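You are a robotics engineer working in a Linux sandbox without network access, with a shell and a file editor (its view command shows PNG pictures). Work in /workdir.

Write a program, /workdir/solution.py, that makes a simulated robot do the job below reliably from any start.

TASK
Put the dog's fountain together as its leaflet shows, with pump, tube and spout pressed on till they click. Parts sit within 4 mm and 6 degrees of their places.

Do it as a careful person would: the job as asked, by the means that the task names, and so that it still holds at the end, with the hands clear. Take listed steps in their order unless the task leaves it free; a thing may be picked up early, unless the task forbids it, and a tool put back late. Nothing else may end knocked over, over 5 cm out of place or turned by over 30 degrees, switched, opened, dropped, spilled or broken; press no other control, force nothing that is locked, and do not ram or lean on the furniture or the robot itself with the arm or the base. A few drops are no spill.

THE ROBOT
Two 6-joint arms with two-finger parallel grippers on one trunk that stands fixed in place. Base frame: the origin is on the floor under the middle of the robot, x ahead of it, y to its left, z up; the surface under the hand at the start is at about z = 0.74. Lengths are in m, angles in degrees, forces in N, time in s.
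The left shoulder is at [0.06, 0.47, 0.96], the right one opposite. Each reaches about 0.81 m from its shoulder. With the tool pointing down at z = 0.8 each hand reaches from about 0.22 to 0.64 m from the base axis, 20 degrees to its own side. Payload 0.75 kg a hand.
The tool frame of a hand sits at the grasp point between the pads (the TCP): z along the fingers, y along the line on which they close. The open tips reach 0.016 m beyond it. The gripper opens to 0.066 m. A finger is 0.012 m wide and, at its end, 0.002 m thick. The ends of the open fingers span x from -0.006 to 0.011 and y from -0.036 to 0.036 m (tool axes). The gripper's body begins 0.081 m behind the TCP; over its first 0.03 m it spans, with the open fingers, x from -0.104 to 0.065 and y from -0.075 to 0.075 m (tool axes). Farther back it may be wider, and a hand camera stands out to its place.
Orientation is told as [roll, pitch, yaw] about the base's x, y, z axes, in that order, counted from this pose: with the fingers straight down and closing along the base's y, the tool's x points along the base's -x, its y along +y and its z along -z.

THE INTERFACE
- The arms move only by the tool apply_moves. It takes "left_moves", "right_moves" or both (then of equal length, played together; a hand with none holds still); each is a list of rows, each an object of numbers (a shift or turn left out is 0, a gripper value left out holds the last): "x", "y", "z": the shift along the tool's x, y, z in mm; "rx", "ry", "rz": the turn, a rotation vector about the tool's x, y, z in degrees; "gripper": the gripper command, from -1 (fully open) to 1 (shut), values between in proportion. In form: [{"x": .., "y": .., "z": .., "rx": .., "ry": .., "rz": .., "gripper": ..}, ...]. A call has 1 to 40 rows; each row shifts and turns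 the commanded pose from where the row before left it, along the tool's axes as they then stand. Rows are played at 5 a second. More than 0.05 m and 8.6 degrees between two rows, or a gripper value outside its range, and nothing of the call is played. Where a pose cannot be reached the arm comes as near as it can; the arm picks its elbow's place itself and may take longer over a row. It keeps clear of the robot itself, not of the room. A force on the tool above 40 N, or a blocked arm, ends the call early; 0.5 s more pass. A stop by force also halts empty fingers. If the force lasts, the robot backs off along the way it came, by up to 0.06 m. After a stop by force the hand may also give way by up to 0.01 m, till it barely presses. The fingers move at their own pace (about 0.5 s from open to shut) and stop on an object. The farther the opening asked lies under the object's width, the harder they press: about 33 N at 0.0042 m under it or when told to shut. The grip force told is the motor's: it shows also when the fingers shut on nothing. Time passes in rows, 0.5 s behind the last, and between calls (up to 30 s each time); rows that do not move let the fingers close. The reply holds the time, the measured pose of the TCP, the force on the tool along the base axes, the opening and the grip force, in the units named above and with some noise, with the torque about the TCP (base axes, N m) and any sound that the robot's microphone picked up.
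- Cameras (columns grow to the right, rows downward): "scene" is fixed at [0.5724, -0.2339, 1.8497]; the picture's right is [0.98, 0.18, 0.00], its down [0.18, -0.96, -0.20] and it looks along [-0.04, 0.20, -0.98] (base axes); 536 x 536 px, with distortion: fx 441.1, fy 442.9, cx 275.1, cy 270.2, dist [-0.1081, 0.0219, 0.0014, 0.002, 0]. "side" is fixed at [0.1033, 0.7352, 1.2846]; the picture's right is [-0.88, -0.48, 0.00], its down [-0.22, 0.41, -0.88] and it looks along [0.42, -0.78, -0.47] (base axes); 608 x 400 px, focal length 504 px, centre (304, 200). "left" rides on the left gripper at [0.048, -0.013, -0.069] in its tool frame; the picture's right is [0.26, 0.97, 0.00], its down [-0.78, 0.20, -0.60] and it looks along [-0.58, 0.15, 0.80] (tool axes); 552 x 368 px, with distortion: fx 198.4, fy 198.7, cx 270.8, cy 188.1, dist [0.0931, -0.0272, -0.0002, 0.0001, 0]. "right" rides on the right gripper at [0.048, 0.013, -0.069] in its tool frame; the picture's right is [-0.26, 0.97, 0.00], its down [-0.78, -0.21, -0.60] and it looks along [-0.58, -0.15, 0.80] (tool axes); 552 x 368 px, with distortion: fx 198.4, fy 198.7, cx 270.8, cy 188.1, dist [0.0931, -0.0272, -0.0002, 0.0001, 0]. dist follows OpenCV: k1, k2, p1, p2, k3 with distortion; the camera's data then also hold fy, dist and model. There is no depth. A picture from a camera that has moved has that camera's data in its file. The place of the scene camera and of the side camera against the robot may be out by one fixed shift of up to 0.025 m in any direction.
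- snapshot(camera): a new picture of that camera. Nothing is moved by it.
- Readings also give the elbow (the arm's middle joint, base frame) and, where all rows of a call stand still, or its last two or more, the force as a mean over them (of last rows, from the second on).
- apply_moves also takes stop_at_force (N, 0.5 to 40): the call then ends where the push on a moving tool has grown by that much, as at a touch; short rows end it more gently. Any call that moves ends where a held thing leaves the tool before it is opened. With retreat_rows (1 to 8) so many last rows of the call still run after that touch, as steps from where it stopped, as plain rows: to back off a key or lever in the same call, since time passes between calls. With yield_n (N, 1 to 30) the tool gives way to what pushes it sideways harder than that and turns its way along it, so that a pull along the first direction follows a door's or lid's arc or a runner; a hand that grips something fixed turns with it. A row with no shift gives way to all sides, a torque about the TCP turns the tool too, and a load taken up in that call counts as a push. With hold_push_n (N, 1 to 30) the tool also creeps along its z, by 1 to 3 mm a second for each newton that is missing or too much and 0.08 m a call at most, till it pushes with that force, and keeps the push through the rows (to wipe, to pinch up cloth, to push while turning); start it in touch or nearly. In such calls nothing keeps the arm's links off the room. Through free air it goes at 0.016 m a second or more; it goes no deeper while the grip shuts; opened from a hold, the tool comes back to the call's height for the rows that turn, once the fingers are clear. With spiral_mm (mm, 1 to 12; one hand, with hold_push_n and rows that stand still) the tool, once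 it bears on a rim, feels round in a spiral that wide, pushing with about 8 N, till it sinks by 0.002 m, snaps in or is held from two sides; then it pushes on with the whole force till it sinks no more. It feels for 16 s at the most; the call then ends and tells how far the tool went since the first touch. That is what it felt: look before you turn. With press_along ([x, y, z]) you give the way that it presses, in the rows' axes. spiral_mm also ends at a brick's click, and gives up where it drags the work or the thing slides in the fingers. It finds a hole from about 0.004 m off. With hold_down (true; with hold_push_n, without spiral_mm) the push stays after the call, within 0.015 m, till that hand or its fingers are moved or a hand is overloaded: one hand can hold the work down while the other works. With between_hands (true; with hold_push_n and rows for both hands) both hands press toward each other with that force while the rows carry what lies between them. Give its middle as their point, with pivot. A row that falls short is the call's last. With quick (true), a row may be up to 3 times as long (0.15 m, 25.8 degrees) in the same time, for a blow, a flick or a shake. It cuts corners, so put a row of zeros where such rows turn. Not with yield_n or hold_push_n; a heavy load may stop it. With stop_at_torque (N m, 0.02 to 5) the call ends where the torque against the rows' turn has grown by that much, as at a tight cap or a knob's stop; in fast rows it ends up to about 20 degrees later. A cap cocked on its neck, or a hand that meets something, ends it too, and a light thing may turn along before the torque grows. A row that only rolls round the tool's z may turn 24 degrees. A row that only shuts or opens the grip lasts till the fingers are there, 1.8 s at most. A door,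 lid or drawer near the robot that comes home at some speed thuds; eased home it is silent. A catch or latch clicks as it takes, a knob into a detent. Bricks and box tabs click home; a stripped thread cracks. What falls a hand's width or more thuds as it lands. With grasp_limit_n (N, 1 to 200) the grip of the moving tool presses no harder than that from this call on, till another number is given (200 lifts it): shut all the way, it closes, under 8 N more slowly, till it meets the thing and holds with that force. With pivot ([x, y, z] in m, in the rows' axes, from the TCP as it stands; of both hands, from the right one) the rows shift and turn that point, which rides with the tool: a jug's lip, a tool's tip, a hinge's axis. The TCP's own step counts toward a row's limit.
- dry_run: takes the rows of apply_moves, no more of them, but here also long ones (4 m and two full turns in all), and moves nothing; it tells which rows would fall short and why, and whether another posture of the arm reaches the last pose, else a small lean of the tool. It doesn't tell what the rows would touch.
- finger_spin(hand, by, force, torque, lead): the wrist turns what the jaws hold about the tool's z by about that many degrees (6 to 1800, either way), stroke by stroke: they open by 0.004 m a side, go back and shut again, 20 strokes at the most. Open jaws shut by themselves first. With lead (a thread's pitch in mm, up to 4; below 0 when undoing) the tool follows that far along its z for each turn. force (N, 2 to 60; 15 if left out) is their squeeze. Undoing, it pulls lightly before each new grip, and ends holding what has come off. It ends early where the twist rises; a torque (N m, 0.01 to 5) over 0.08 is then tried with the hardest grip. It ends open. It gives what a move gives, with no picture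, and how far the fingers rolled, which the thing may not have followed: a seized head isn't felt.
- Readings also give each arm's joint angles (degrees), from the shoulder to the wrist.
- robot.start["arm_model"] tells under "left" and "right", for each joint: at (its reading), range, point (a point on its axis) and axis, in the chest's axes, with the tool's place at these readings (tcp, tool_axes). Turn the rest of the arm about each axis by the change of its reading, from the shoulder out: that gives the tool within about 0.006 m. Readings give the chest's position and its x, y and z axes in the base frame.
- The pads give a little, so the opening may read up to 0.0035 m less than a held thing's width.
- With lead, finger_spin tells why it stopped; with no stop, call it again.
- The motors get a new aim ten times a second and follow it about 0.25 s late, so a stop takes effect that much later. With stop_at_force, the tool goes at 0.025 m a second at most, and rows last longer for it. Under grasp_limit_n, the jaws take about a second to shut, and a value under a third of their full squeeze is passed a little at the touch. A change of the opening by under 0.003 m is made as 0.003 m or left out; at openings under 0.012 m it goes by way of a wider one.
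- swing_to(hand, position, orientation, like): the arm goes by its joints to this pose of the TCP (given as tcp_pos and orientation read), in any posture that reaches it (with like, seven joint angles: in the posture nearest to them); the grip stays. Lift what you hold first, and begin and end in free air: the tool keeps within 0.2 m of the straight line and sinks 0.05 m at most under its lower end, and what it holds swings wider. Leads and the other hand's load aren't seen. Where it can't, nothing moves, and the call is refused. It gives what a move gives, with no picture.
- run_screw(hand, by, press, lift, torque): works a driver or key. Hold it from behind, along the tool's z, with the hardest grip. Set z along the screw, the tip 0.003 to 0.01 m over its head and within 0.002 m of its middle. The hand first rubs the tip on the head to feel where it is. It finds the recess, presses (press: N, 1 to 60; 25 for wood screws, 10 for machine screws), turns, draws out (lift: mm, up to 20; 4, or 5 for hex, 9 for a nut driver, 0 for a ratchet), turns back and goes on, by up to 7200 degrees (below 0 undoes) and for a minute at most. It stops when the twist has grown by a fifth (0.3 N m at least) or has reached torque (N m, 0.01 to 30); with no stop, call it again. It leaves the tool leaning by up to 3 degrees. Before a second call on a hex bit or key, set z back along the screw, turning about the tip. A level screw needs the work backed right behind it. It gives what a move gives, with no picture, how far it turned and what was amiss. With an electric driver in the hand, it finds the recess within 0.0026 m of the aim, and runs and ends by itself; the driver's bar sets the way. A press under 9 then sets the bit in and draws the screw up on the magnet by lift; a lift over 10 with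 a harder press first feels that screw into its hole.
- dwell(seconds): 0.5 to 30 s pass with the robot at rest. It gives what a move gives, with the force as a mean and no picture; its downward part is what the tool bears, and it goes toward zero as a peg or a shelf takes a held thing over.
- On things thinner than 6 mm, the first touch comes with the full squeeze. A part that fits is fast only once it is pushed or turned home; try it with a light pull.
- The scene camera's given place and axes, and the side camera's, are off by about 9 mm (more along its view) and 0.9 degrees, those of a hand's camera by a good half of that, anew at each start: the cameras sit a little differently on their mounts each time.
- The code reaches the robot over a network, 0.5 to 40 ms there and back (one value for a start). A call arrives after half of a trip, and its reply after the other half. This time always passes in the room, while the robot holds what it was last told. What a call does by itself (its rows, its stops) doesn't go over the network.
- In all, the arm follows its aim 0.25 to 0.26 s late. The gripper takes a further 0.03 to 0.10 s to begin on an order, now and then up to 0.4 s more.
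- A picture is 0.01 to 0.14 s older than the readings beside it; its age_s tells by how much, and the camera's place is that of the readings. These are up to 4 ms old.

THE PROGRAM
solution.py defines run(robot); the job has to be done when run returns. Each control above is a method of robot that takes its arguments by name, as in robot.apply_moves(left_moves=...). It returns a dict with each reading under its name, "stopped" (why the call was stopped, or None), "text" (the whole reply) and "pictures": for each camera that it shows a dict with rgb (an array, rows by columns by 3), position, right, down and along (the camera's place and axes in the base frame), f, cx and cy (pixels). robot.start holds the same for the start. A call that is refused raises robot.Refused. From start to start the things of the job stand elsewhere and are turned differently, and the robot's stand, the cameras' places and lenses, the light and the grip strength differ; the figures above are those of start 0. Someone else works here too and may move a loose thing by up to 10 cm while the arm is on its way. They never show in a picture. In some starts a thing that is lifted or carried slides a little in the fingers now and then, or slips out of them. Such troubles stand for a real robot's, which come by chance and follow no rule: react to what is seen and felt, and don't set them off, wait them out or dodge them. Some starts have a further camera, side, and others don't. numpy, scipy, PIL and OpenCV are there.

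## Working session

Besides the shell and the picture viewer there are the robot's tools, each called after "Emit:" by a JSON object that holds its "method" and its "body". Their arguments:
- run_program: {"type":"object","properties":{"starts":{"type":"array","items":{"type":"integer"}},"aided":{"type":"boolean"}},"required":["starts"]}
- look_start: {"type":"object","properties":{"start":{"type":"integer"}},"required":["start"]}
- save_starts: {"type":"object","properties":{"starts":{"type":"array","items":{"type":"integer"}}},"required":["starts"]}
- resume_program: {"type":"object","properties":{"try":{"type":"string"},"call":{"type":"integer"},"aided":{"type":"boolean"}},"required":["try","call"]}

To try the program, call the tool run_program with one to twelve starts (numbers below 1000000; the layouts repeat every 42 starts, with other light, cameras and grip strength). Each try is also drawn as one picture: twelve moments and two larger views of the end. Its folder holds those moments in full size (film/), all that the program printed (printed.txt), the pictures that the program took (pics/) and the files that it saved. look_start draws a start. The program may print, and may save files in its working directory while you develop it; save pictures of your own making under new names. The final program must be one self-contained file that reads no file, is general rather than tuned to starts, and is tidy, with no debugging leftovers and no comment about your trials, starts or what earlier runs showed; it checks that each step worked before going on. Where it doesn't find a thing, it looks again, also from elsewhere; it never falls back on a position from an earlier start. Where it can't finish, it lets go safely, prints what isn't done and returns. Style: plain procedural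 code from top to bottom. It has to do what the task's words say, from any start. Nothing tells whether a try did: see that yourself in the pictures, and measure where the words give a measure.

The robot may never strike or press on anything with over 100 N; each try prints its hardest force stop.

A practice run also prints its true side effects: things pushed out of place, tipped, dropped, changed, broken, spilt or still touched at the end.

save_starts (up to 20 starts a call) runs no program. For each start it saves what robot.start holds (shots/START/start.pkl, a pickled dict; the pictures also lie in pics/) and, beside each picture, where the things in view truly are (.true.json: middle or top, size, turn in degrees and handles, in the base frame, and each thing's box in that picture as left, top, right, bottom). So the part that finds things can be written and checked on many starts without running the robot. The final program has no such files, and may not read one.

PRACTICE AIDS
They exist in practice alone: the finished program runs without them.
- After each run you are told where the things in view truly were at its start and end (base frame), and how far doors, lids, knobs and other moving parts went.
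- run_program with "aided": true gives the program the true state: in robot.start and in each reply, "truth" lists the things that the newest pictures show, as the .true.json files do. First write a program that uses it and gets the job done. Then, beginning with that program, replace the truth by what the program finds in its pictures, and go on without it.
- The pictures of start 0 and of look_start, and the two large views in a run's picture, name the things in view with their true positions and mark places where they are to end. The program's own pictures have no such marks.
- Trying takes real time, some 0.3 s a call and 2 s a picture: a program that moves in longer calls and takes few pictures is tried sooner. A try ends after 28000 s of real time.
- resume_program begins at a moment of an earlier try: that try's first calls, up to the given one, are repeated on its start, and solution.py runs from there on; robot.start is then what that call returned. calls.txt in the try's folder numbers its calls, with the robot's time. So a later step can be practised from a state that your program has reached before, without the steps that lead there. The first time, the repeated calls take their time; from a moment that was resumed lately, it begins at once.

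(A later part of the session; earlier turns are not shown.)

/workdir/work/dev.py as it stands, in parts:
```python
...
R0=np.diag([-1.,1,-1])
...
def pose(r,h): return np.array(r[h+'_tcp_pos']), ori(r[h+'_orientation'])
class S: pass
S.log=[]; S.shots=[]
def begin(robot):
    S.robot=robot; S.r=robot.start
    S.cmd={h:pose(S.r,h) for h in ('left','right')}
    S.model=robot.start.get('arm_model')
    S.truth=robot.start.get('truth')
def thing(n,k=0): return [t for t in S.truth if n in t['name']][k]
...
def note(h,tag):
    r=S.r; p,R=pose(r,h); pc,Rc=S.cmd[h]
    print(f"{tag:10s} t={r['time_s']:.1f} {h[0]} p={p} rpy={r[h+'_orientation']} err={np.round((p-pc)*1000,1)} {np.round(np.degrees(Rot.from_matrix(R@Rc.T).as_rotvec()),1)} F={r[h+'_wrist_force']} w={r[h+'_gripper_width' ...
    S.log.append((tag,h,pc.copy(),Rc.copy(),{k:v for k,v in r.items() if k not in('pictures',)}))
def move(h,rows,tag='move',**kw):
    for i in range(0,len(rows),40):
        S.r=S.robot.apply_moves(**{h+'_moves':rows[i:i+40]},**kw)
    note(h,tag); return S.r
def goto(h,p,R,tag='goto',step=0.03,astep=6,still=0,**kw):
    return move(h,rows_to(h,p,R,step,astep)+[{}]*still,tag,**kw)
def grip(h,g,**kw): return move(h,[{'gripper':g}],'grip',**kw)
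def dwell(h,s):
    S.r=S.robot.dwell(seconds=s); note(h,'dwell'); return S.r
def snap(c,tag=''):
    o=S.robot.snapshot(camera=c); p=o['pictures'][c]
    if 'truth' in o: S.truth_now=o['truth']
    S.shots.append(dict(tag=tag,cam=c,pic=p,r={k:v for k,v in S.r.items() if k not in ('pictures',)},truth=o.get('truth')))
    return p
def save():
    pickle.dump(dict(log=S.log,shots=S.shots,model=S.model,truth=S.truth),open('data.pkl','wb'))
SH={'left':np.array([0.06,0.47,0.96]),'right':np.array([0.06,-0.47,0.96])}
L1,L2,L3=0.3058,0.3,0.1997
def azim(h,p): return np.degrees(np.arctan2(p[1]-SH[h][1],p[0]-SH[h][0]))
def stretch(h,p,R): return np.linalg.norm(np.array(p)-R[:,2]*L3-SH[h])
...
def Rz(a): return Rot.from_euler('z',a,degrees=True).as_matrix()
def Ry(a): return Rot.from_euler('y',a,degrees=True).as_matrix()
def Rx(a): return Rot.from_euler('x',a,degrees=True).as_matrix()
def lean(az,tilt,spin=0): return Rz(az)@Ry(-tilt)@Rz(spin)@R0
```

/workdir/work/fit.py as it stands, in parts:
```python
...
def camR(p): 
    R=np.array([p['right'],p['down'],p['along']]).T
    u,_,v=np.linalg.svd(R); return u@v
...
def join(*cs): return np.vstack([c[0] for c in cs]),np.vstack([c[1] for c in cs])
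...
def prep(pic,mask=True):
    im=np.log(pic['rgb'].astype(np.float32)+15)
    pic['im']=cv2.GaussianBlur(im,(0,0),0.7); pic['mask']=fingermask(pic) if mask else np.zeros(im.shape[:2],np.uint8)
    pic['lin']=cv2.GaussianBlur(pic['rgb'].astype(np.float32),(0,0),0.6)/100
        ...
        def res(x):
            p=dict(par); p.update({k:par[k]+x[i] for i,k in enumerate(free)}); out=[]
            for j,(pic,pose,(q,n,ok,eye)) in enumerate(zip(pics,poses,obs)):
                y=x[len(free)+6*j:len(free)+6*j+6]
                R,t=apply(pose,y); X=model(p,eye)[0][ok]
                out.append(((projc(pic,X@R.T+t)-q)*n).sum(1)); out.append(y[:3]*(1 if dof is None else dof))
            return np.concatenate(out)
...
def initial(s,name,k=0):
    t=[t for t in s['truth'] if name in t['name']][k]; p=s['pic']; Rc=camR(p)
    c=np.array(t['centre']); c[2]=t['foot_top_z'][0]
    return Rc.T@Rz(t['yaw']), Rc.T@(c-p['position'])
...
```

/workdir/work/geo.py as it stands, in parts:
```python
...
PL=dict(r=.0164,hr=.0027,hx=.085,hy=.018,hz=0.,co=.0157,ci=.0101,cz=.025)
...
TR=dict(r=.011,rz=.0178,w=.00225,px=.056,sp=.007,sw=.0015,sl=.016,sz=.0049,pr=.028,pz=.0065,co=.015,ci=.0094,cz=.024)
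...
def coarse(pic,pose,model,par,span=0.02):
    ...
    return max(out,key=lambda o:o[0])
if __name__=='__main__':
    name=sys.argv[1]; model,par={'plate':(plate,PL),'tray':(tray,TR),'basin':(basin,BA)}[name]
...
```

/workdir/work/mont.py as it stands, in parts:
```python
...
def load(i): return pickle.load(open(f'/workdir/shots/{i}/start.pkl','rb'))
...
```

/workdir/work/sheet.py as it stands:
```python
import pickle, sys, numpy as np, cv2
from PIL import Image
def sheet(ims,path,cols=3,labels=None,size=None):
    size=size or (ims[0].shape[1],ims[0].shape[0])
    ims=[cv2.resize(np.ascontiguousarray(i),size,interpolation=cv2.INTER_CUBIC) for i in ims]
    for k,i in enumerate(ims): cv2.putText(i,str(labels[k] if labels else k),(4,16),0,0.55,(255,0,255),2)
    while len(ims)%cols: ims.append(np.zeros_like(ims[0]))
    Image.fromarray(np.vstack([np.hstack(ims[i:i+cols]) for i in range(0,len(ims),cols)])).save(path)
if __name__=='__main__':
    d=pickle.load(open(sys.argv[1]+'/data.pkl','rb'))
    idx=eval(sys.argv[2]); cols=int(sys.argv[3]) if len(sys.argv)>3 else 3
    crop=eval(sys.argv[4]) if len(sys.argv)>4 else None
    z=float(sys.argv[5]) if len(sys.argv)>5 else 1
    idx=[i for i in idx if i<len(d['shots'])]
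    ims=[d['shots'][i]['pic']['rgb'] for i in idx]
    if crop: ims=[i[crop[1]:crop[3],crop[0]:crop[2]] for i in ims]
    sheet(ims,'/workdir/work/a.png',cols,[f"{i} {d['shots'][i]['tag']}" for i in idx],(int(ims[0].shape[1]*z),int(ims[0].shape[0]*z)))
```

View /workdir/work/a.png

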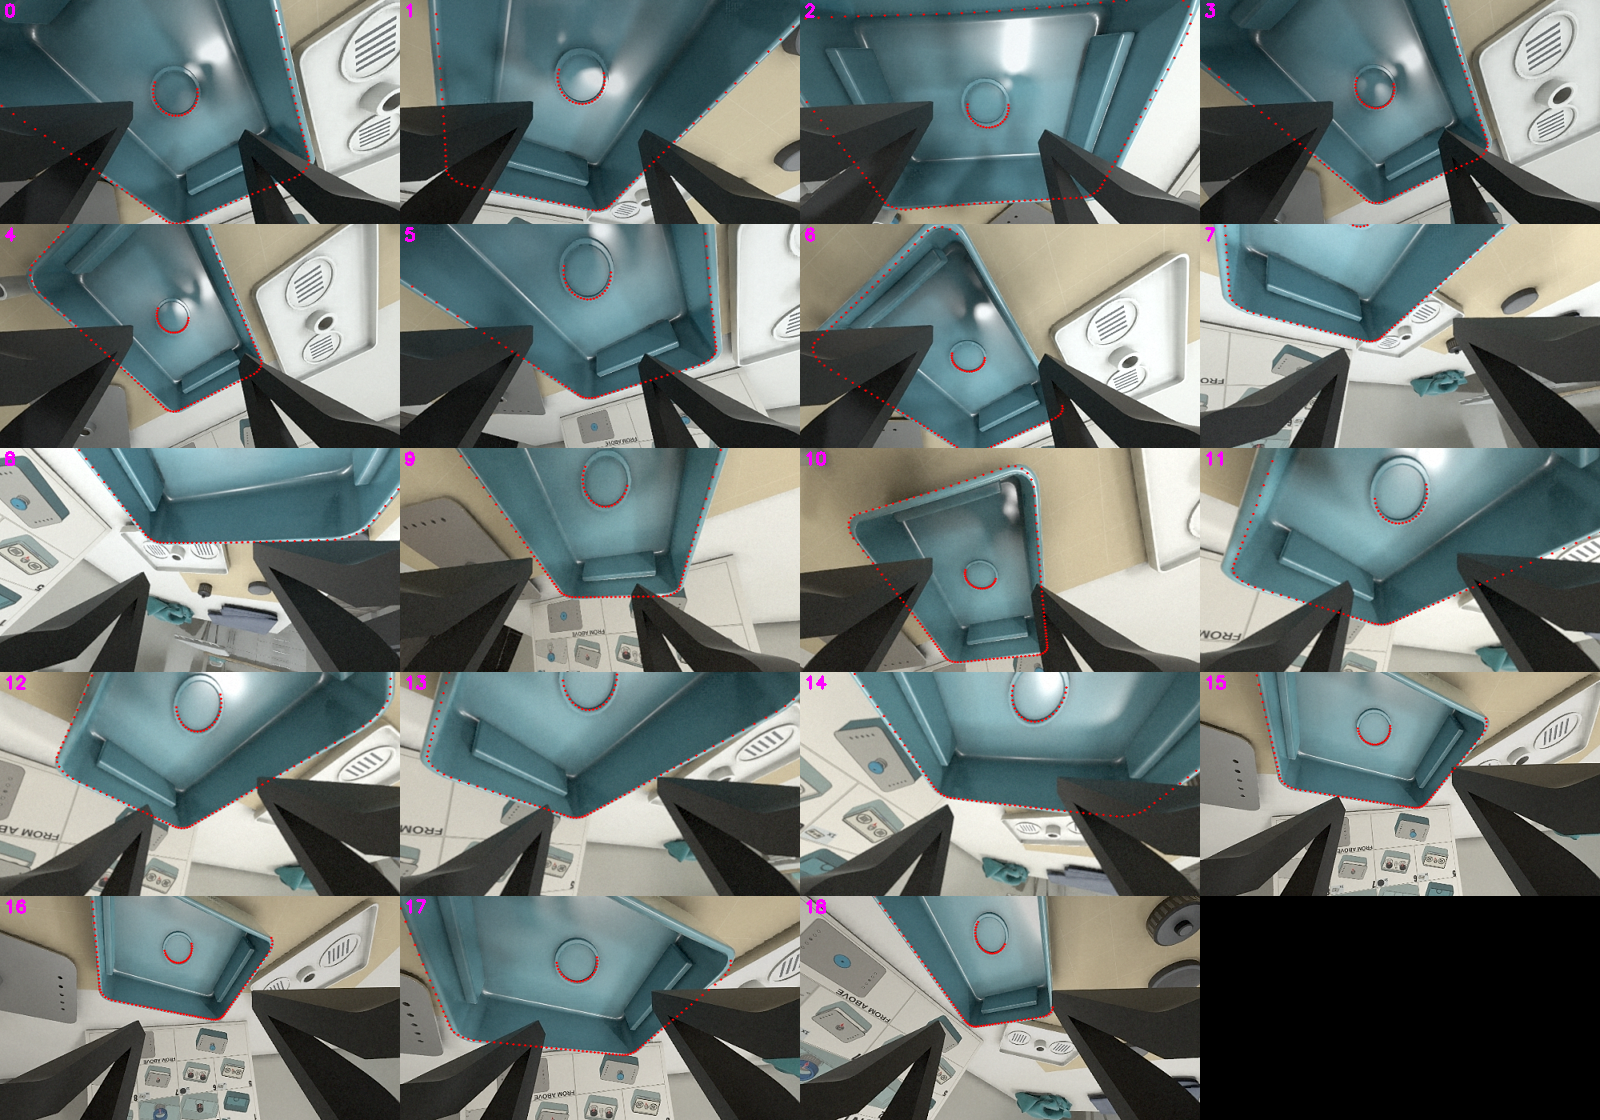

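```bash
cd /workdir; cat > work/t.py <<'EOF'
import sys; sys.path.insert(0,'work')
from geo import *
from dev import pose, azim
for name,model,par,h in (('plate',plate,PL,'right'),('tray',tray,TR,'left')):
    S=[s for f in ('006_start3','006_start11') for s in pickle.load(open(f'runs/{f}/data.pkl','rb'))['shots'] if s['tag']==name]
    for s in S:
        prep(s['pic']); sc,(R,t)=coarse(s['pic'],initial(s,name),model,par)
        tt=[t for t in s['truth'] if name in t['name']][0]; c=np.array(tt['centre']); c[2]=.75; Ro=Rz(tt['yaw'])
        Rc=Ro@R.T; pc=c-Rc@t
        Rr=camR(s['pic']); pr=s['pic']['position']; p,Rt=pose(s['r'],h)
        dR=Rc@Rr.T; A=Rz(azim(h,p))
        tcp=pc+dR@(p-pr)
        print(name,int(sc),np.array(s['r'][h+'_joint angles'])[[0,1,3,4,5,6]],'rot(rad,tan,z)',np.round(A.T@np.degrees(Rot.from_matrix(dR).as_rotvec()),2),'tcp',np.round(A.T@(tcp-p)*1000,1), s['r'][h+'_wrist_force'])
EOF
OMP_NUM_THREADS=1 python3 work/t.py
```

```text
plate 115 [30.2 60.9 38.5  0.9 80.9 -0.2] rot(rad,tan,z) [ 1.04 -2.04  1.06] tcp [ 2.4 -0.9  4.3] [-15.2, -9.8, 1.2]
plate 132 [ 30.3  61.2  38.3   0.8  81.  -60.2] rot(rad,tan,z) [ 1.48 -1.67  1.06] tcp [4.3 3.2 4.5] [-11.9, -6.7, 0.2]
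plate 109 [30.4 61.3 38.1  1.  81.  59.6] rot(rad,tan,z) [ 0.7  -2.    1.16] tcp [-2.9 -2.   4.1] [-9.4, -6.3, 1.5]
plate 135 [30.4 60.4 34.8  0.8 86.4  0. ] rot(rad,tan,z) [ 1.14 -2.04  1.13] tcp [ 2.3 -0.8  4.5] [10.6, 6.5, -3.0]
plate 167 [30.4 51.2 44.4  0.8 85.4  0. ] rot(rad,tan,z) [ 1.09 -1.96  1.17] tcp [ 2.8 -0.5  4.4] [17.1, 9.3, -1.3]
plate 127 [30.4 43.  71.9  1.2 46.5 -0.6] rot(rad,tan,z) [ 0.5  -2.08  0.76] tcp [ 1.1 -2.4  6.9] [10.7, 6.2, -3.1]
plate 109 [30.4 43.  68.9  0.9 69.1 -0.4] rot(rad,tan,z) [ 0.97 -2.08  0.87] tcp [ 3.3 -1.   4.1] [-4.2, -2.1, -2.0]
plate 110 [26.1 41.7 76.   0.8 62.7 -0.3] rot(rad,tan,z) [-2.8   3.74 -1.22] tcp [ -2.7 -11.6   2.8] [-10.7, -6.6, 2.0]
plate 127 [ 26.1  42.   75.5   0.9  62.8 -59.8] rot(rad,tan,z) [-2.73  3.65 -1.29] tcp [  3.  -10.9   2.4] [-4.4, -1.7, 0.1]
plate 87 [26.2 42.1 75.7  0.8 62.2 59.4] rot(rad,tan,z) [-2.63  3.95 -1.27] tcp [-6.1 -7.2  2.3] [6.3, 2.2, 0.2]
plate 127 [26.3 39.9 74.   0.8 68.   0.2] rot(rad,tan,z) [-2.97  3.85 -1.38] tcp [ -2.6 -11.8   3. ] [0.3, 0.5, -5.0]
plate 173 [26.3 33.2 76.7  0.8 71.   0.1] rot(rad,tan,z) [-3.11  3.91 -1.55] tcp [ -2.6 -11.9   2.7] [10.3, 5.7, -2.4]
plate 108 [26.4 29.9 95.8  1.  35.4 -0.3] rot(rad,tan,z) [-1.62  3.88 -0.85] tcp [-2.5 -8.6 -2.8] [9.0, 5.0, -3.6]
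plate 169 [26.4 29.5 93.9  1.  57.6 -0.3] rot(rad,tan,z) [-2.79  3.92 -0.98] tcp [ -2.4 -11.6   2.6] [-1.9, -2.5, -3.8]
plate 95 [26.3 45.6 62.6  0.8 72.2 -0.3] rot(rad,tan,z) [-2.98  3.87 -1.67] tcp [ -2.6 -11.7   2.9] [-13.0, -6.3, 0.5]
tray 218 [20.5 53.2 53.8 -0.4 73.6  0.2] rot(rad,tan,z) [ 3.59  1.88 -1.2 ] tcp [1.3 4.4 0.8] [-11.4, 3.6, 1.8]
tray 236 [20.5 53.5 53.5 -0.3 73.4 59.6] rot(rad,tan,z) [ 3.18  2.19 -1.28] tcp [-1.6  4.5  0.9] [-3.8, 0.9, 1.8]
tray 208 [ 20.5  53.5  53.4  -0.3  73.4 -59.5] rot(rad,tan,z) [ 3.13  1.59 -1.23] tcp [3.  1.9 0.7] [-5.9, 2.0, 0.6]
tray 106 [20.5 52.1 51.1 -0.2 78.6 -0.1] rot(rad,tan,z) [5.76 5.16 2.18] tcp [ 2.6 -3.9 10.8] [9.2, -3.0, -3.7]
tray 288 [20.5 44.5 57.  -0.2 79.6 -0.1] rot(rad,tan,z) [ 3.56  1.9  -0.98] tcp [1.4 4.8 1.4] [15.4, -5.2, -2.5]
tray 188 [20.5 38.6 80.2 -0.5 42.7  0.3] rot(rad,tan,z) [ 3.38  1.77 -1.57] tcp [ 1.6  1.8 -1.1] [12.1, -3.7, -3.3]
tray 288 [20.5 38.4 77.5 -0.2 65.3  0.3] rot(rad,tan,z) [ 3.37  1.92 -1.72] tcp [1.8 5.1 1.2] [-4.3, 1.5, -2.0]
tray 162 [20.5 62.8 29.5 -0.3 88.4  0.4] rot(rad,tan,z) [ 1.71  1.89 -0.06] tcp [-0.5  6.6  2.7] [-18.1, 7.3, -0.1]
tray 312 [22.1 31.1 92.8 -2.1 61.6 -0.2] rot(rad,tan,z) [-0.57 -1.16  2.27] tcp [-5.2  2.7  6.4] [-7.1, 2.7, 1.5]
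tray 197 [22.1 31.3 92.6 -2.  61.9 59.3] rot(rad,tan,z) [-0.66 -1.27  2.27] tcp [-6.2 -4.2  5.6] [-3.4, 1.0, 0.8]
tray 185 [ 22.1  31.3  92.6  -2.2  61.5 -59.9] rot(rad,tan,z) [-0.95 -1.05  2.39] tcp [1.5 5.8 5. ] [-2.0, -0.3, 0.5]
tray 336 [22.1 28.9 89.9 -2.  67.9 -0.5] rot(rad,tan,z) [-0.55 -1.13  2.2 ] tcp [-5.   2.8  6.5] [2.9, -1.3, -3.8]
tray 304 [22.2 22.9 90.4 -2.  72.6 -0.5] rot(rad,tan,z) [-0.7  -1.25  2.13] tcp [-5.2  2.8  6.6] [9.7, -3.4, -1.1]
tray 254 [ 22.1  19.2 108.5  -2.2  38.3  -0.4] rot(rad,tan,z) [-1.03 -1.3   2.32] tcp [-7.   3.8  4.7] [8.6, -3.2, -2.9]
tray 215 [ 22.1  18.9 106.5  -2.1  60.4  -0.4] rot(rad,tan,z) [-0.7  -1.46  2.33] tcp [-5.4  2.7  4.9] [-2.1, 1.6, -2.6]
tray 262 [22.1 33.6 82.4 -2.1 69.5 -0.4] rot(rad,tan,z) [-0.6  -1.13  2.19] tcp [-5.1  2.8  6.1] [-9.7, 3.7, 0.4]
```

```bash
cd /workdir; python3 - <<'EOF'
s=open('work/dev.py').read()
s=s.replace('''    print(f"{tag:10s}''','''    out(f"{tag:10s}''').replace("class S: pass","class S: pass\ndef out(*a):\n    with open('log.txt','a') as f: print(*a,file=f)")
open('work/dev.py','w').write(s)
EOF
cat > solution.py <<'EOF'
import sys; sys.path.insert(0,'/workdir/work')
from dev import *
def run(robot):
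    begin(robot)
    try:
        def park(h): 
            s=1 if h=='left' else -1
            goto(h,[0.30,0.55*s,1.03],lean(0,0),step=0.045)
        park('left')
        h='right'; p=np.array([0.40,-0.05,0.88]); az=azim(h,p); R=lean(az,0); A=Rz(az)
        goto(h,p+[0,0,0.03],R); goto(h,p,R,tag='down')
        for i in range(10): dwell(h,0.5)
        for name,d in (('rad',[1,0,0]),('tan',[0,1,0]),('z',[0,0,1])):
            for m in (0.008,-0.008,0.002,-0.002):
                p=p+A@np.array(d)*m
                goto(h,p,R,tag=f'{name}{m}')
                for i in range(5): dwell(h,0.5)
                move(h,[{}],'zero')
        goto(h,[0.35,-0.3,0.95],R)
        rng=np.random.default_rng(1)
        for h,n in (('right','plate'),('left','tray')):
            t=thing(n); c=np.array(t['centre']); k=0
            while k<30:
                az=azim(h,c)
                R=Rz(az)@Ry(-rng.uniform(-10,35))@Rx(rng.uniform(-15,15))@Rz(rng.uniform(-80,80))@R0
                p=c-(R@[-0.35+rng.uniform(-.3,.3),rng.uniform(-.4,.4),1])*rng.uniform(0.10,0.20)
                if p[2]<0.88 or p[0]>0.62 or stretch(h,p,R)>0.58: continue
                if max(stretch(h,S.cmd[h][0]*(1-a)+p*a,Rot.from_matrix([S.cmd[h][1],R]).mean([1-a,a]).as_matrix()) for a in (.25,.5,.75))>0.59: continue
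                goto(h,p,R,still=4,tag=n,step=0.04,astep=8); snap(h,n); k+=1
            for g in (-0.5,0,0.5,1,-1):
                grip(h,g); dwell(h,0.5); snap(h,'fingers')
            park(h)
    finally: save()
EOF
```

```text
(no output)
```

Emit:
{"method": "run_program", "body": {"starts": [11,10], "aided": true}}

```text
start 11: the program ran to its end; ended at 285 s after 250 calls; force stops 0; side effects: none; picture: runs/007_start11/film.png
truly, at the start (base frame, m): fountain basin middle [0.501, 0.025, 0.787], turned -14.0 degrees; foam ring middle [0.295, 0.035, 0.761], turned -114.0 degrees; filter tray middle [0.499, 0.282, 0.762], turned -173.0 degrees; carbon filter middle [0.34, 0.408, 0.757], turned -171.0 degrees; carbon filter middle [0.298, 0.286, 0.757], turned 13.0 degrees; drinking plate middle [0.518, -0.243, 0.762], turned -15.0 degrees; water pump middle [0.342, 0.143, 0.77], turned 150.0 degrees; riser tube middle [0.322, -0.048, 0.788], turned -91.0 degrees; spout cap middle [0.327, -0.211, 0.763], turned 20.0 degrees; beige work board middle [0.423, 0.036, 0.749], turned -91.0 degrees
truly, at the end (base frame, m): fountain basin middle [0.501, 0.025, 0.787], turned -14.0 degrees; foam ring middle [0.295, 0.035, 0.761], turned -114.0 degrees; filter tray middle [0.499, 0.282, 0.762], turned -173.0 degrees; carbon filter middle [0.34, 0.408, 0.757], turned -171.0 degrees; carbon filter middle [0.298, 0.286, 0.757], turned 13.0 degrees; drinking plate middle [0.518, -0.243, 0.762], turned -15.0 degrees; water pump middle [0.342, 0.143, 0.77], turned 150.0 degrees; riser tube middle [0.322, -0.048, 0.788], turned -91.0 degrees; spout cap middle [0.327, -0.211, 0.763], turned 20.0 degrees; folded blue shorts middle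 [0.412, 0.745, 0.764], turned -89.0 degrees; folded grey shorts middle [0.404, 0.742, 0.748], turned -91.0 degrees

start 10: the program ran to its end; ended at 288 s after 250 calls; force stops 0; side effects: none; picture: runs/007_start10/film.png
truly, at the start (base frame, m): fountain basin middle [0.524, -0.013, 0.787], turned -9.0 degrees; foam ring middle [0.336, -0.025, 0.761], turned 73.0 degrees; filter tray middle [0.511, 0.251, 0.762], turned 142.0 degrees; carbon filter middle [0.289, 0.338, 0.757], turned -35.0 degrees; carbon filter middle [0.33, 0.241, 0.757], turned -96.0 degrees; drinking plate middle [0.552, -0.308, 0.762], turned 60.0 degrees; water pump middle [0.304, 0.151, 0.77], turned 107.0 degrees; riser tube middle [0.321, -0.125, 0.788], turned -90.0 degrees; spout cap middle [0.383, -0.304, 0.763], turned -16.0 degrees; beige work board middle [0.421, -0.04, 0.749], turned -90.0 degrees
truly, at the end (base frame, m): fountain basin middle [0.524, -0.013, 0.787], turned -9.0 degrees; foam ring middle [0.336, -0.025, 0.761], turned 73.0 degrees; filter tray middle [0.511, 0.251, 0.762], turned 142.0 degrees; carbon filter middle [0.289, 0.338, 0.757], turned -35.0 degrees; carbon filter middle [0.33, 0.241, 0.757], turned -96.0 degrees; drinking plate middle [0.552, -0.308, 0.762], turned 60.0 degrees; water pump middle [0.304, 0.151, 0.77], turned 107.0 degrees; riser tube middle [0.321, -0.125, 0.788], turned -90.0 degrees; spout cap middle [0.383, -0.304, 0.763], turned -16.0 degrees
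```

```bash
cd /workdir; cat >> work/dev.py <<'EOF'
def ik(h,p,R):
    w=np.array(p)-R[:,2]*L3-SH[h]; az=np.arctan2(w[1],w[0]); r=np.hypot(w[0],w[1]); d=np.linalg.norm(w)
    el=np.arccos(np.clip((d*d-L1*L1-L2*L2)/(2*L1*L2),-1,1))
    a1=np.arctan2(r,w[2])-np.arctan2(L2*np.sin(el),L1+L2*np.cos(el))
    M=(Rot.from_euler('ZY',[az,a1+el]).as_matrix()).T@R
    a,b,c=Rot.from_matrix(M).as_euler('ZYZ')
    return np.degrees([az,a1,el,a,b,c])
def fk(h,q):
    az,a1,el,a,b,c=np.radians(q)
    A=Rot.from_euler('ZY',[az,a1]).as_matrix(); B=Rot.from_euler('ZY',[az,a1+el]).as_matrix(); R=B@Rot.from_euler('ZYZ',[a,b,c]).as_matrix()
    return SH[h]+A[:,2]*L1+B[:,2]*L2+R[:,2]*L3,R
EOF
cat > work/t.py <<'EOF'
import sys; sys.path.insert(0,'work')
from dev import *
np.set_printoptions(precision=2,suppress=True,linewidth=170,floatmode='fixed',sign=' ')
d=pickle.load(open('runs/007_start11/data.pkl','rb'))
r=d['log'][5][4]; print(ik('right',*pose(r,'right')),r['right_joint angles'])
line=''
for tag,h,pc,Rc,r in d['log'][2:70]:
    p,R=pose(r,h); A=Rz(azim(h,p))
    if tag!='zero':print(f"{tag:9s}{r['time_s']:5.1f}",np.round(A.T@(p-pc)*1000,1),ik(h,p,R)-ik(h,pc,Rc),np.round(A.T@r[h+'_wrist_force']))
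EOF
python3 work/t.py
```

```text
[ 51.11  53.54  47.31   0.20  78.55   0.37] [51.1, 42.2, 0.0, 58.7, 0.2, 78.5, 0.4]
down       5.4 [ 2.50  1.70  6.40] [ 0.11 -0.31 -0.67  0.20  0.28  0.38] [ 3.00  1.00  3.00]
dwell      6.4 [ 2.40  1.70  5.90] [ 0.10 -0.31 -0.58  0.20  0.19  0.37] [ 3.00  0.00  4.00]
dwell      7.4 [ 2.40  1.60  5.90] [ 0.10 -0.29 -0.61  0.20  0.20  0.37] [ 2.00 -0.00  3.00]
dwell      8.4 [ 2.30  1.60  5.60] [ 0.10 -0.23 -0.67  0.20  0.30  0.37] [ 2.00  0.00  4.00]
dwell      9.4 [ 2.00  1.20  5.30] [ 0.06 -0.29 -0.49  0.20  0.18  0.32] [ 0.00 -0.00  2.00]
dwell     10.4 [ 1.80  1.20  5.10] [ 0.06 -0.32 -0.41  0.20  0.12  0.33] [ 1.00  0.00  3.00]
dwell     11.4 [ 1.80  1.20  4.90] [ 0.05 -0.24 -0.51  0.20  0.25  0.32] [ 1.00 -1.00  3.00]
dwell     12.4 [ 1.60  1.30  4.50] [ 0.07 -0.25 -0.41  0.20  0.16  0.34] [ 0.00 -0.00  3.00]
dwell     13.4 [ 1.50  1.30  4.30] [ 0.11 -0.28 -0.33  0.10  0.10  0.39] [-0.00  0.00  2.00]
dwell     14.4 [ 1.50  1.30  4.10] [ 0.11 -0.27 -0.31  0.10  0.07  0.39] [ 0.00  1.00  3.00]
dwell     15.4 [ 1.50  1.30  3.80] [ 0.11 -0.17 -0.43  0.10  0.20  0.39] [-1.00  1.00  2.00]
rad0.008  16.1 [-2.40  1.20  1.30] [ 0.09 -0.60  0.86  0.10 -0.16  0.38] [-16.00   1.00  -2.00]
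dwell     17.1 [-1.90  1.20  1.30] [ 0.09 -0.47  0.62  0.10 -0.05  0.38] [-16.00   0.00  -1.00]
dwell     18.1 [-1.70  1.10  1.30] [ 0.08 -0.51  0.69  0.10 -0.18  0.37] [-14.00  -0.00  -1.00]
dwell     19.1 [-1.60  1.00  1.40] [ 0.07 -0.50  0.65  0.10 -0.15  0.36] [-14.00  -0.00  -1.00]
dwell     20.1 [-1.60  1.00  1.40] [ 0.06 -0.48  0.62  0.10 -0.14  0.36] [-14.00  -1.00  -0.00]
dwell     21.1 [-1.40  0.90  1.50] [ 0.06 -0.45  0.54  0.10 -0.09  0.35] [-13.00  -0.00  -2.00]
rad-0.008 22.6 [ 0.10  1.20 -9.60] [ 0.09  1.39 -0.69  0.11  0.30  0.38] [18.00  0.00 -2.00]
dwell     23.6 [-0.20  1.20 -9.80] [ 0.08  1.26 -0.41  0.11  0.05  0.37] [18.00  1.00 -1.00]
dwell     24.6 [-0.20  1.10 -9.70] [ 0.08  1.23 -0.38  0.11  0.05  0.36] [17.00  1.00 -0.00]
dwell     25.6 [-0.30  1.20 -9.60] [ 0.08  1.21 -0.36  0.11  0.05  0.37] [16.00  1.00 -1.00]
dwell     26.6 [-0.40  1.10 -9.50] [ 0.08  1.19 -0.33  0.11  0.05  0.37] [15.00 -1.00 -2.00]
dwell     27.6 [-0.50  1.00 -9.40] [ 0.07  1.16 -0.31  0.11  0.04  0.36] [14.00  0.00 -2.00]
rad0.002  29.0 [-3.10  0.90 -9.00] [ 0.06  0.65  0.55  0.11 -0.11  0.34] [-7.00  0.00 -4.00]
dwell     30.0 [-2.40  0.80 -7.40] [ 0.05  0.66  0.24  0.11  0.11  0.34] [-7.00  0.00 -4.00]
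dwell     31.0 [-2.30  0.80 -7.10] [ 0.05  0.67  0.14  0.11  0.18  0.33] [-7.00 -1.00 -2.00]
dwell     32.0 [-2.20  0.70 -6.90] [ 0.04  0.59  0.26  0.11  0.05  0.33] [-6.00 -1.00 -2.00]
dwell     33.0 [-2.10  0.70 -6.70] [ 0.04  0.62  0.17  0.11  0.11  0.33] [-6.00  1.00 -3.00]
dwell     34.0 [-1.90  0.70 -6.50] [ 0.04  0.55  0.25  0.11 -0.00  0.32] [-5.00 -1.00 -3.00]
rad-0.002 35.4 [ 0.50  0.80 -7.50] [ 0.05  1.13 -0.61  0.11  0.19  0.33] [15.00  1.00 -1.00]
dwell     36.4 [ 0.40  0.70 -7.50] [ 0.04  1.11 -0.58  0.11  0.17  0.33] [16.00 -1.00 -1.00]
dwell     37.4 [ 0.40  0.70 -7.50] [ 0.03  1.09 -0.54  0.11  0.15  0.32] [14.00  0.00 -1.00]
dwell     38.4 [ 0.30  0.80 -7.40] [ 0.04  1.07 -0.52  0.11  0.15  0.33] [13.00  0.00 -1.00]
dwell     39.4 [ 0.20  0.70 -7.30] [ 0.03  1.04 -0.50  0.11  0.15  0.32] [15.00  0.00 -1.00]
dwell     40.4 [ 0.10  0.60 -7.30] [ 0.03  1.02 -0.46  0.11  0.14  0.32] [12.00  1.00 -1.00]
tan0.008  42.0 [ 0.10 -1.50 -7.00] [-0.20  1.00 -0.47  0.11  0.17 -0.01] [ 5.00 -1.00 -2.00]
dwell     43.0 [ 0.20 -1.40 -6.90] [-0.19  1.01 -0.52  0.11  0.20 -0.00] [10.00  0.00 -2.00]
dwell     44.0 [ 0.10 -1.30 -6.80] [-0.18  0.99 -0.50  0.11  0.21  0.00] [10.00 -1.00 -0.00]
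dwell     45.0 [ 0.10 -1.30 -6.70] [-0.18  0.98 -0.51  0.11  0.22  0.00] [ 9.00 -0.00 -1.00]
dwell     46.0 [ 0.10 -1.30 -6.60] [-0.17  0.96 -0.49  0.11  0.22  0.01] [ 9.00  0.00 -0.00]
dwell     47.0 [ 0.10 -1.30 -6.50] [-0.17  0.96 -0.50  0.11  0.24  0.01] [10.00  0.00 -2.00]
tan-0.008 48.4 [-0.10  3.10 -6.40] [ 0.29  0.92 -0.44  0.11  0.22  0.48] [ 5.00  1.00 -1.00]
dwell     49.4 [-0.00  2.60 -6.20] [ 0.23  0.84 -0.34  0.11  0.10  0.52] [ 7.00  0.00 -1.00]
dwell     50.4 [-0.10  2.50 -6.10] [ 0.23  0.82 -0.31  0.11  0.10  0.51] [ 6.00  1.00 -2.00]
dwell     51.4 [-0.20  2.50 -6.10] [ 0.23  0.78 -0.25  0.11  0.07  0.51] [ 6.00 -0.00 -2.00]
dwell     52.4 [-0.30  2.50 -6.00] [ 0.22  0.76 -0.22  0.11  0.06  0.51] [ 6.00  0.00 -2.00]
dwell     53.4 [-0.30  2.50 -5.90] [ 0.22  0.75 -0.23  0.11  0.08  0.51] [ 6.00  1.00 -1.00]
tan0.002  54.8 [-0.30  0.50 -5.80] [ 0.01  0.74 -0.24  0.11  0.09  0.30] [ 5.00  0.00 -2.00]
dwell     55.8 [-0.30  0.50 -5.70] [ 0.01  0.74 -0.25  0.11  0.11  0.30] [ 7.00  0.00 -1.00]
dwell     56.8 [-0.30  0.50 -5.60] [ 0.01  0.73 -0.26  0.11  0.12  0.30] [ 7.00 -1.00 -2.00]
dwell     57.8 [-0.00  0.30 -5.30] [-0.01  0.78 -0.41  0.11  0.22  0.28] [ 6.00 -0.00 -1.00]
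dwell     58.8 [-0.00  0.30 -5.20] [-0.01  0.78 -0.42  0.11  0.24  0.28] [ 6.00  0.00  0.00]
dwell     59.8 [-0.00  0.30 -5.10] [-0.01  0.77 -0.43  0.11  0.25  0.28] [ 5.00 -0.00 -2.00]
tan-0.002 61.2 [-0.00  2.30 -4.90] [ 0.20  0.76 -0.45  0.11  0.29  0.49] [ 5.00 -0.00 -1.00]
dwell     62.2 [-0.10  2.20 -4.90] [ 0.20  0.74 -0.41  0.11  0.27  0.48] [ 5.00  1.00 -0.00]
dwell     63.2 [-0.10  2.10 -4.80] [ 0.19  0.67 -0.29  0.11  0.12  0.48] [ 5.00  0.00 -0.00]
dwell     64.3 [-0.10  2.10 -4.90] [ 0.18  0.65 -0.25  0.11  0.09  0.47] [ 5.00  1.00 -1.00]
dwell     65.3 [-0.10  1.90 -4.80] [ 0.17  0.64 -0.25  0.11  0.10  0.45] [ 4.00 -0.00 -1.00]
dwell     66.3 [-0.10  1.90 -4.70] [ 0.17  0.64 -0.26  0.11  0.12  0.45] [ 5.00  0.00 -2.00]
z0.008    67.7 [ -2.90   2.20 -10.50] [ 0.19  1.02  0.19  0.11  0.20  0.48] [-3.00  0.00 -5.00]
```

```bash
cd /workdir; cat > work/t.py <<'EOF'
import sys; sys.path.insert(0,'work')
from geo import *
from dev import pose, azim, ik, fk, SH
f=sys.argv[1]
d=pickle.load(open(f'runs/{f}/data.pkl','rb')); res={}
for name,model,par,h in (('plate',plate,PL,'right'),('tray',tray,TR,'left')):
    S=[s for s in d['shots'] if s['tag']==name]; M=[]
    for s in S:
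        p,R=pose(s['r'],h); M.append(np.r_[R.T@(s['pic']['position']-p),(R.T@camR(s['pic'])).T.ravel()])
    print(h,np.mean(M,0).round(5),np.std(M,0))
    out=[]
    for s in S:
        prep(s['pic']); sc,(R,t)=coarse(s['pic'],initial(s,name),model,par,span=0.026)
        out.append((sc,R,t,s['pic']['position'],camR(s['pic']),[t for t in d['truth'] if name in t['name']][0],s['r']))
    res[h]=out; print([int(o[0]) for o in out])
pickle.dump(res,open(f'work/cal_{f}.pkl','wb'))
EOF
export OMP_NUM_THREADS=1; python3 work/t.py 007_start11 > work/o1.txt & python3 work/t.py 007_start10; wait; cat work/o1.txt
```

```text
right [ 0.0478  0.0131 -0.0696 -0.255   0.9669  0.0017 -0.7765 -0.2037 -0.5963 -0.5762 -0.1534  0.8027] [0.0004 0.0002 0.0002 0.0006 0.0002 0.0008 0.0009 0.0006 0.0012 0.0011 0.0009 0.0009]
[175, 161, 194, 171, 165, 188, 208, 182, 162, 170, 164, 147, 194, 177, 165, 157, 195, 58, 52, 183, 144, 170, 191, 172, 147, 153, 75, 128, 205, 163]
left [ 0.048  -0.0125 -0.0697  0.2572  0.9664  0.0015 -0.7752  0.2072 -0.5967 -0.5769  0.1523  0.8025] [0.0002 0.0002 0.0002 0.0007 0.0002 0.0007 0.0006 0.0007 0.0009 0.0009 0.0008 0.0007]
[218, 281, 321, 295, 270, 313, 241, 246, 264, 257, 231, 294, 275, 330, 314, 254, 235, 274, 255, 256, 283, 308, 285, 145, 252, 276, 193, 240, 267, 287]
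right [ 0.0478  0.013  -0.0696 -0.2561  0.9667 -0.0005 -0.776  -0.2059 -0.5961 -0.5764 -0.1523  0.8029] [0.0003 0.0002 0.0001 0.0006 0.0001 0.0008 0.0005 0.0006 0.0005 0.0006 0.0007 0.0004]
[180, 200, 116, 168, 157, 143, 133, 175, 175, 186, 172, 153, 156, 164, 172, 127, 128, 99, 150, 123, 169, 186, 151, 168, 149, 135, 141, 156, 161, 140]
left [ 0.0479 -0.0126 -0.0696  0.2559  0.9667 -0.0002 -0.7763  0.2054 -0.5959 -0.576   0.1527  0.803 ] [0.0002 0.0002 0.0001 0.0005 0.0001 0.0006 0.0004 0.0005 0.0005 0.0005 0.0006 0.0004]
[280, 238, 286, 333, 310, 304, 261, 317, 292, 212, 267, 252, 240, 331, 264, 303, 271, 294, 112, 316, 241, 329, 268, 317, 173, 313, 290, 265, 235, 319]
```

```bash
cd /workdir; ls work runs; cat > work/calfit.py <<'EOF'
import sys; sys.path.insert(0,'/workdir/work')
from fit import *
from dev import ik, SH, L1, L2, L3
def mount(h):
    s=1 if h=='right' else -1
    R=np.array([[-0.256*s,0.9667,0],[-0.776,-0.2055*s,-0.5962],[-0.5764,-0.1526*s,0.8028]]).T
    u,_,v=np.linalg.svd(R); return np.array([0.0479,0.0128*s,-0.0696]),u@v
E=lambda v: Rot.from_rotvec(v).as_matrix()
names=['q1','q2','q3','q4','q5','q6','mrx','mry','mrz','mx','my','mz','bx','by','bz','brx','bry','c2','c3','c5','l1','l2','l3','trx','try','oyaw','s2','s3','s5','s4','s6']
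def model(h,q,x):
    P=dict(zip(names,x)); az,a1,el,a,b,c=np.radians(q)
    r1=L1*np.sin(a1); r2=L2*np.sin(a1+el); r3=L3*np.sin(a1+el+b)
    d=np.array([P['q1'],P['q2']+P['c2']*(r1+.7*r2+.3*r3)+P['s2']*(a1-.8),P['q3']+P['c3']*(r2+.4*r3)+P['s3']*(el-1),P['q4']+P['s4']*a,P['q5']+P['c5']*r3+P['s5']*(b-1),P['q6']+P['s6']*c])
    az,a1,el,a,b,c=np.radians(q)+d
    B0=E([P['brx'],P['bry'],0])
    A=B0@Rot.from_euler('ZY',[az,a1]).as_matrix(); B=B0@Rot.from_euler('ZY',[az,a1+el]).as_matrix(); R=B@Rot.from_euler('ZYZ',[a,b,c]).as_matrix()
    p=SH[h]+[P['bx'],P['by'],P['bz']]+A[:,2]*(L1+P['l1'])+B[:,2]*(L2+P['l2'])+R[:,2]*(L3+P['l3'])
    mp,mR=mount(h)
    return p+R@(mp+[P['mx'],P['my'],P['mz']]), R@E([P['mrx'],P['mry'],P['mrz']])@mR
def run(f,h,free):
    D=pickle.load(open(f'/workdir/work/cal_{f}.pkl','rb'))[h]; D=[o for o in D if o[0]>0.72*np.median([o[0] for o in D])]
    mp,mR=mount(h); data=[]
    for sc,R,t,pr,Rr,tt,r in D:
        Rt=Rr@mR.T; q=ik(h,pr-Rt@mp,Rt); c=np.array(tt['centre']); c[2]=.75; data.append((q,R,t,c,tt['yaw']))
    idx=[names.index(n) for n in free]
    def res(y,raw=False):
        x=np.zeros(len(names)); x[idx]=y; out=[]
        for q,R,t,c,yaw in data:
            p,Rc=model(h,q,x); Ro=Rz(yaw+np.degrees(x[names.index('oyaw')]))
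            out.append(np.r_[(p+Rc@t-c)*1000,np.degrees(Rot.from_matrix(Rc@R@Ro.T).as_rotvec())*3])
        return np.array(out) if raw else np.r_[np.ravel(out),y*np.where(np.array([n[0] in 'bl' and len(n)==2 or n in('mx','my','mz') for n in free]),20,3)]
    r=least_squares(res,np.zeros(len(idx)),loss='soft_l1',f_scale=0.5,x_scale=1e-3)
    e=res(r.x,True); print(f,h,len(D),'mad mm',(np.median(np.abs(e[:,:3]),0)*1.48).round(2),'deg',(np.median(np.abs(e[:,3:]),0)*1.48/3).round(2))
    print('    ',' '.join(f"{n}={(v*1000 if (n[0] in 'bl' and len(n)==2) or n in('mx','my','mz') else np.degrees(v)):.1f}" for n,v in zip(free,r.x)))
if __name__=='__main__':
    base=['q1','q2','q3','q4','q5','q6','mrx','mry','mx','my','mz','oyaw']
    for extra in ([],['bx','by','bz'],['bx','by','bz','c2','c3','c5'],['bx','by','bz','brx','bry','c2','c3','c5','l1','l2','s4','s5','s6']):
        print(extra)
        for f in ('007_start11','007_start10'):
            for h in ('right','left'): run(f,h,base+extra)
EOF
OMP_NUM_THREADS=1 python3 work/calfit.py
```

```text
runs:
003_start22
004_start0
005_start0
006_start11
006_start3
007_start10
007_start11

work:
__pycache__
a.png
b.png
basin.pkl
cal_007_start10.pkl
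cal_007_start11.pkl
dev.py
fit.py
geo.py
list.txt
m0.png
m12.png
m18.png
m24.png
m6.png
mont.py
o1.txt
plate.pkl
poses1.pkl
sheet.py
t.py
tray.pkl
[]
007_start11 right 29 mad mm [0.75 1.43 2.44] deg [0.18 0.12 0.19]
     q1=0.3 q2=2.2 q3=-2.8 q4=-2.8 q5=4.3 q6=3.0 mrx=0.2 mry=0.2 mx=-0.3 my=-4.8 mz=-5.8 oyaw=-0.2
007_start11 left 28 mad mm [0.43 0.44 0.43] deg [0.14 0.09 0.07]
     q1=0.2 q2=-0.3 q3=0.4 q4=-0.9 q5=-0.9 q6=-1.5 mrx=-0.0 mry=-0.5 mx=7.6 my=4.2 mz=-5.4 oyaw=-0.0
007_start10 right 27 mad mm [0.54 0.66 1.03] deg [0.09 0.1  0.08]
     q1=1.2 q2=0.9 q3=-1.1 q4=-3.7 q5=1.5 q6=-2.1 mrx=0.2 mry=-0.1 mx=-1.5 my=-2.7 mz=-0.4 oyaw=-0.2
007_start10 left 28 mad mm [0.69 0.36 0.5 ] deg [0.16 0.13 0.08]
     q1=-1.6 q2=0.0 q3=0.0 q4=3.6 q5=-1.2 q6=1.8 mrx=-0.1 mry=-0.3 mx=0.3 my=-2.3 mz=0.7 oyaw=-0.4
['bx', 'by', 'bz']
007_start11 right 29 mad mm [0.28 0.2  0.31] deg [0.12 0.08 0.07]
     q1=0.2 q2=0.0 q3=0.0 q4=-2.8 q5=3.8 q6=3.1 mrx=0.3 mry=0.1 mx=2.0 my=-4.9 mz=-2.4 oyaw=-0.4 bx=11.1 by=6.9 bz=-0.5
007_start11 left 28 mad mm [0.2  0.19 0.2 ] deg [0.09 0.08 0.06]
     q1=0.1 q2=0.1 q3=-0.3 q4=-0.9 q5=-0.7 q6=-1.5 mrx=0.0 mry=-0.5 mx=7.0 my=4.4 mz=-5.2 oyaw=-0.3 bx=-2.5 by=2.6 bz=-0.0
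007_start10 right 27 mad mm [0.3  0.17 0.19] deg [0.11 0.11 0.06]
     q1=1.1 q2=0.2 q3=-0.3 q4=-3.7 q5=1.4 q6=-2.1 mrx=0.3 mry=-0.2 mx=-0.6 my=-2.7 mz=-0.2 oyaw=-0.2 bx=3.9 by=1.7 bz=-1.3
007_start10 left 28 mad mm [0.28 0.18 0.46] deg [0.16 0.13 0.06]
     q1=-1.7 q2=0.4 q3=-0.6 q4=3.6 q5=-1.0 q6=1.9 mrx=-0.0 mry=-0.3 mx=-0.2 my=-2.1 mz=0.8 oyaw=-0.5 bx=-2.2 by=2.2 bz=-0.0
['bx', 'by', 'bz', 'c2', 'c3', 'c5']
007_start11 right 29 mad mm [0.21 0.25 0.27] deg [0.09 0.09 0.07]
     q1=0.2 q2=0.7 q3=-0.5 q4=-2.8 q5=3.8 q6=3.1 mrx=0.3 mry=0.0 mx=1.9 my=-4.9 mz=-2.4 oyaw=-0.4 bx=10.1 by=6.0 bz=0.5 c2=-1.0 c3=1.1 c5=-0.5
007_start11 left 28 mad mm [0.24 0.15 0.15] deg [0.1  0.1  0.05]
     q1=0.1 q2=0.4 q3=-0.2 q4=-0.9 q5=-0.7 q6=-1.5 mrx=0.0 mry=-0.5 mx=7.0 my=4.4 mz=-5.0 oyaw=-0.2 bx=-3.1 by=2.8 bz=0.4 c2=-0.4 c3=-1.0 c5=-0.2
007_start10 right 27 mad mm [0.31 0.13 0.16] deg [0.12 0.11 0.05]
     q1=1.2 q2=0.3 q3=-0.8 q4=-3.7 q5=1.4 q6=-2.1 mrx=0.2 mry=-0.2 mx=-0.6 my=-2.7 mz=-0.2 oyaw=-0.2 bx=3.9 by=1.6 bz=-1.1 c2=-0.1 c3=1.6 c5=-0.0
007_start10 left 28 mad mm [0.21 0.21 0.4 ] deg [0.17 0.15 0.06]
     q1=-1.5 q2=0.5 q3=-0.8 q4=3.6 q5=-0.9 q6=1.9 mrx=-0.1 mry=-0.3 mx=-0.1 my=-2.2 mz=-0.4 oyaw=-0.4 bx=-2.2 by=0.9 bz=-1.3 c2=-0.3 c3=0.8 c5=-1.4
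['bx', 'by', 'bz', 'brx', 'bry', 'c2', 'c3', 'c5', 'l1', 'l2', 's4', 's5', 's6']
007_start11 right 29 mad mm [0.25 0.19 0.28] deg [0.1  0.09 0.07]
     q1=0.3 q2=-0.0 q3=0.2 q4=-2.8 q5=3.7 q6=3.1 mrx=0.3 mry=0.0 mx=2.0 my=-4.9 mz=-2.7 oyaw=-0.3 bx=12.5 by=6.0 bz=0.6 brx=-0.2 bry=0.4 c2=-0.6 c3=-1.0 c5=3.3 l1=-1.2 l2=-0.8 s4=0.0 s5=0.4 s6=-0.0
007_start11 left 28 mad mm [0.13 0.17 0.22] deg [0.11 0.06 0.03]
     q1=0.2 q2=0.0 q3=-0.3 q4=-0.8 q5=-0.7 q6=-1.4 mrx=-0.1 mry=-0.5 mx=7.0 my=3.9 mz=-3.9 oyaw=-0.3 bx=-3.9 by=3.0 bz=0.2 brx=-0.2 bry=0.2 c2=-0.3 c3=0.1 c5=-0.0 l1=1.6 l2=1.0 s4=0.0 s5=0.0 s6=0.0
007_start10 right 27 mad mm [0.18 0.15 0.19] deg [0.08 0.11 0.06]
     q1=1.2 q2=-0.2 q3=-0.3 q4=-3.6 q5=1.4 q6=-2.0 mrx=0.2 mry=-0.2 mx=-0.5 my=-2.9 mz=-0.3 oyaw=-0.3 bx=4.8 by=1.9 bz=-1.1 brx=-0.3 bry=0.2 c2=0.2 c3=0.4 c5=-0.9 l1=-0.4 l2=-0.2 s4=0.1 s5=-0.1 s6=0.0
007_start10 left 28 mad mm [0.22 0.17 0.22] deg [0.16 0.11 0.09]
     q1=-1.5 q2=-0.3 q3=-0.1 q4=3.5 q5=-1.0 q6=1.7 mrx=0.1 mry=-0.3 mx=-0.0 my=-1.5 mz=0.8 oyaw=-0.1 bx=-2.7 by=-0.6 bz=-0.6 brx=0.5 bry=0.2 c2=0.3 c3=-1.0 c5=0.5 l1=0.2 l2=0.4 s4=0.0 s5=0.2 s6=-0.0
```

```bash
cd /workdir
cat > work/t.py <<'EOF'
import sys; sys.path.insert(0,'work')
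from fit import *
d=pickle.load(open('runs/007_start10/data.pkl','rb'))
S=[s for s in d['shots'] if s['tag']=='fingers']
print([(s['cam'],s['r'][s['cam']+'_gripper_width']) for s in S])
sheet([(255*(S[i]['pic']['rgb']/255.)**0.55).astype(np.uint8) for i in (4,1,3,9)],'work/a.png',2,size=(828,552))
EOF
python3 work/t.py
```

```text
[('right', 0.0501), ('right', 0.033), ('right', 0.017), ('right', 0.0), ('right', 0.066), ('left', 0.0501), ('left', 0.033), ('left', 0.017), ('left', 0.0), ('left', 0.0657)]
```

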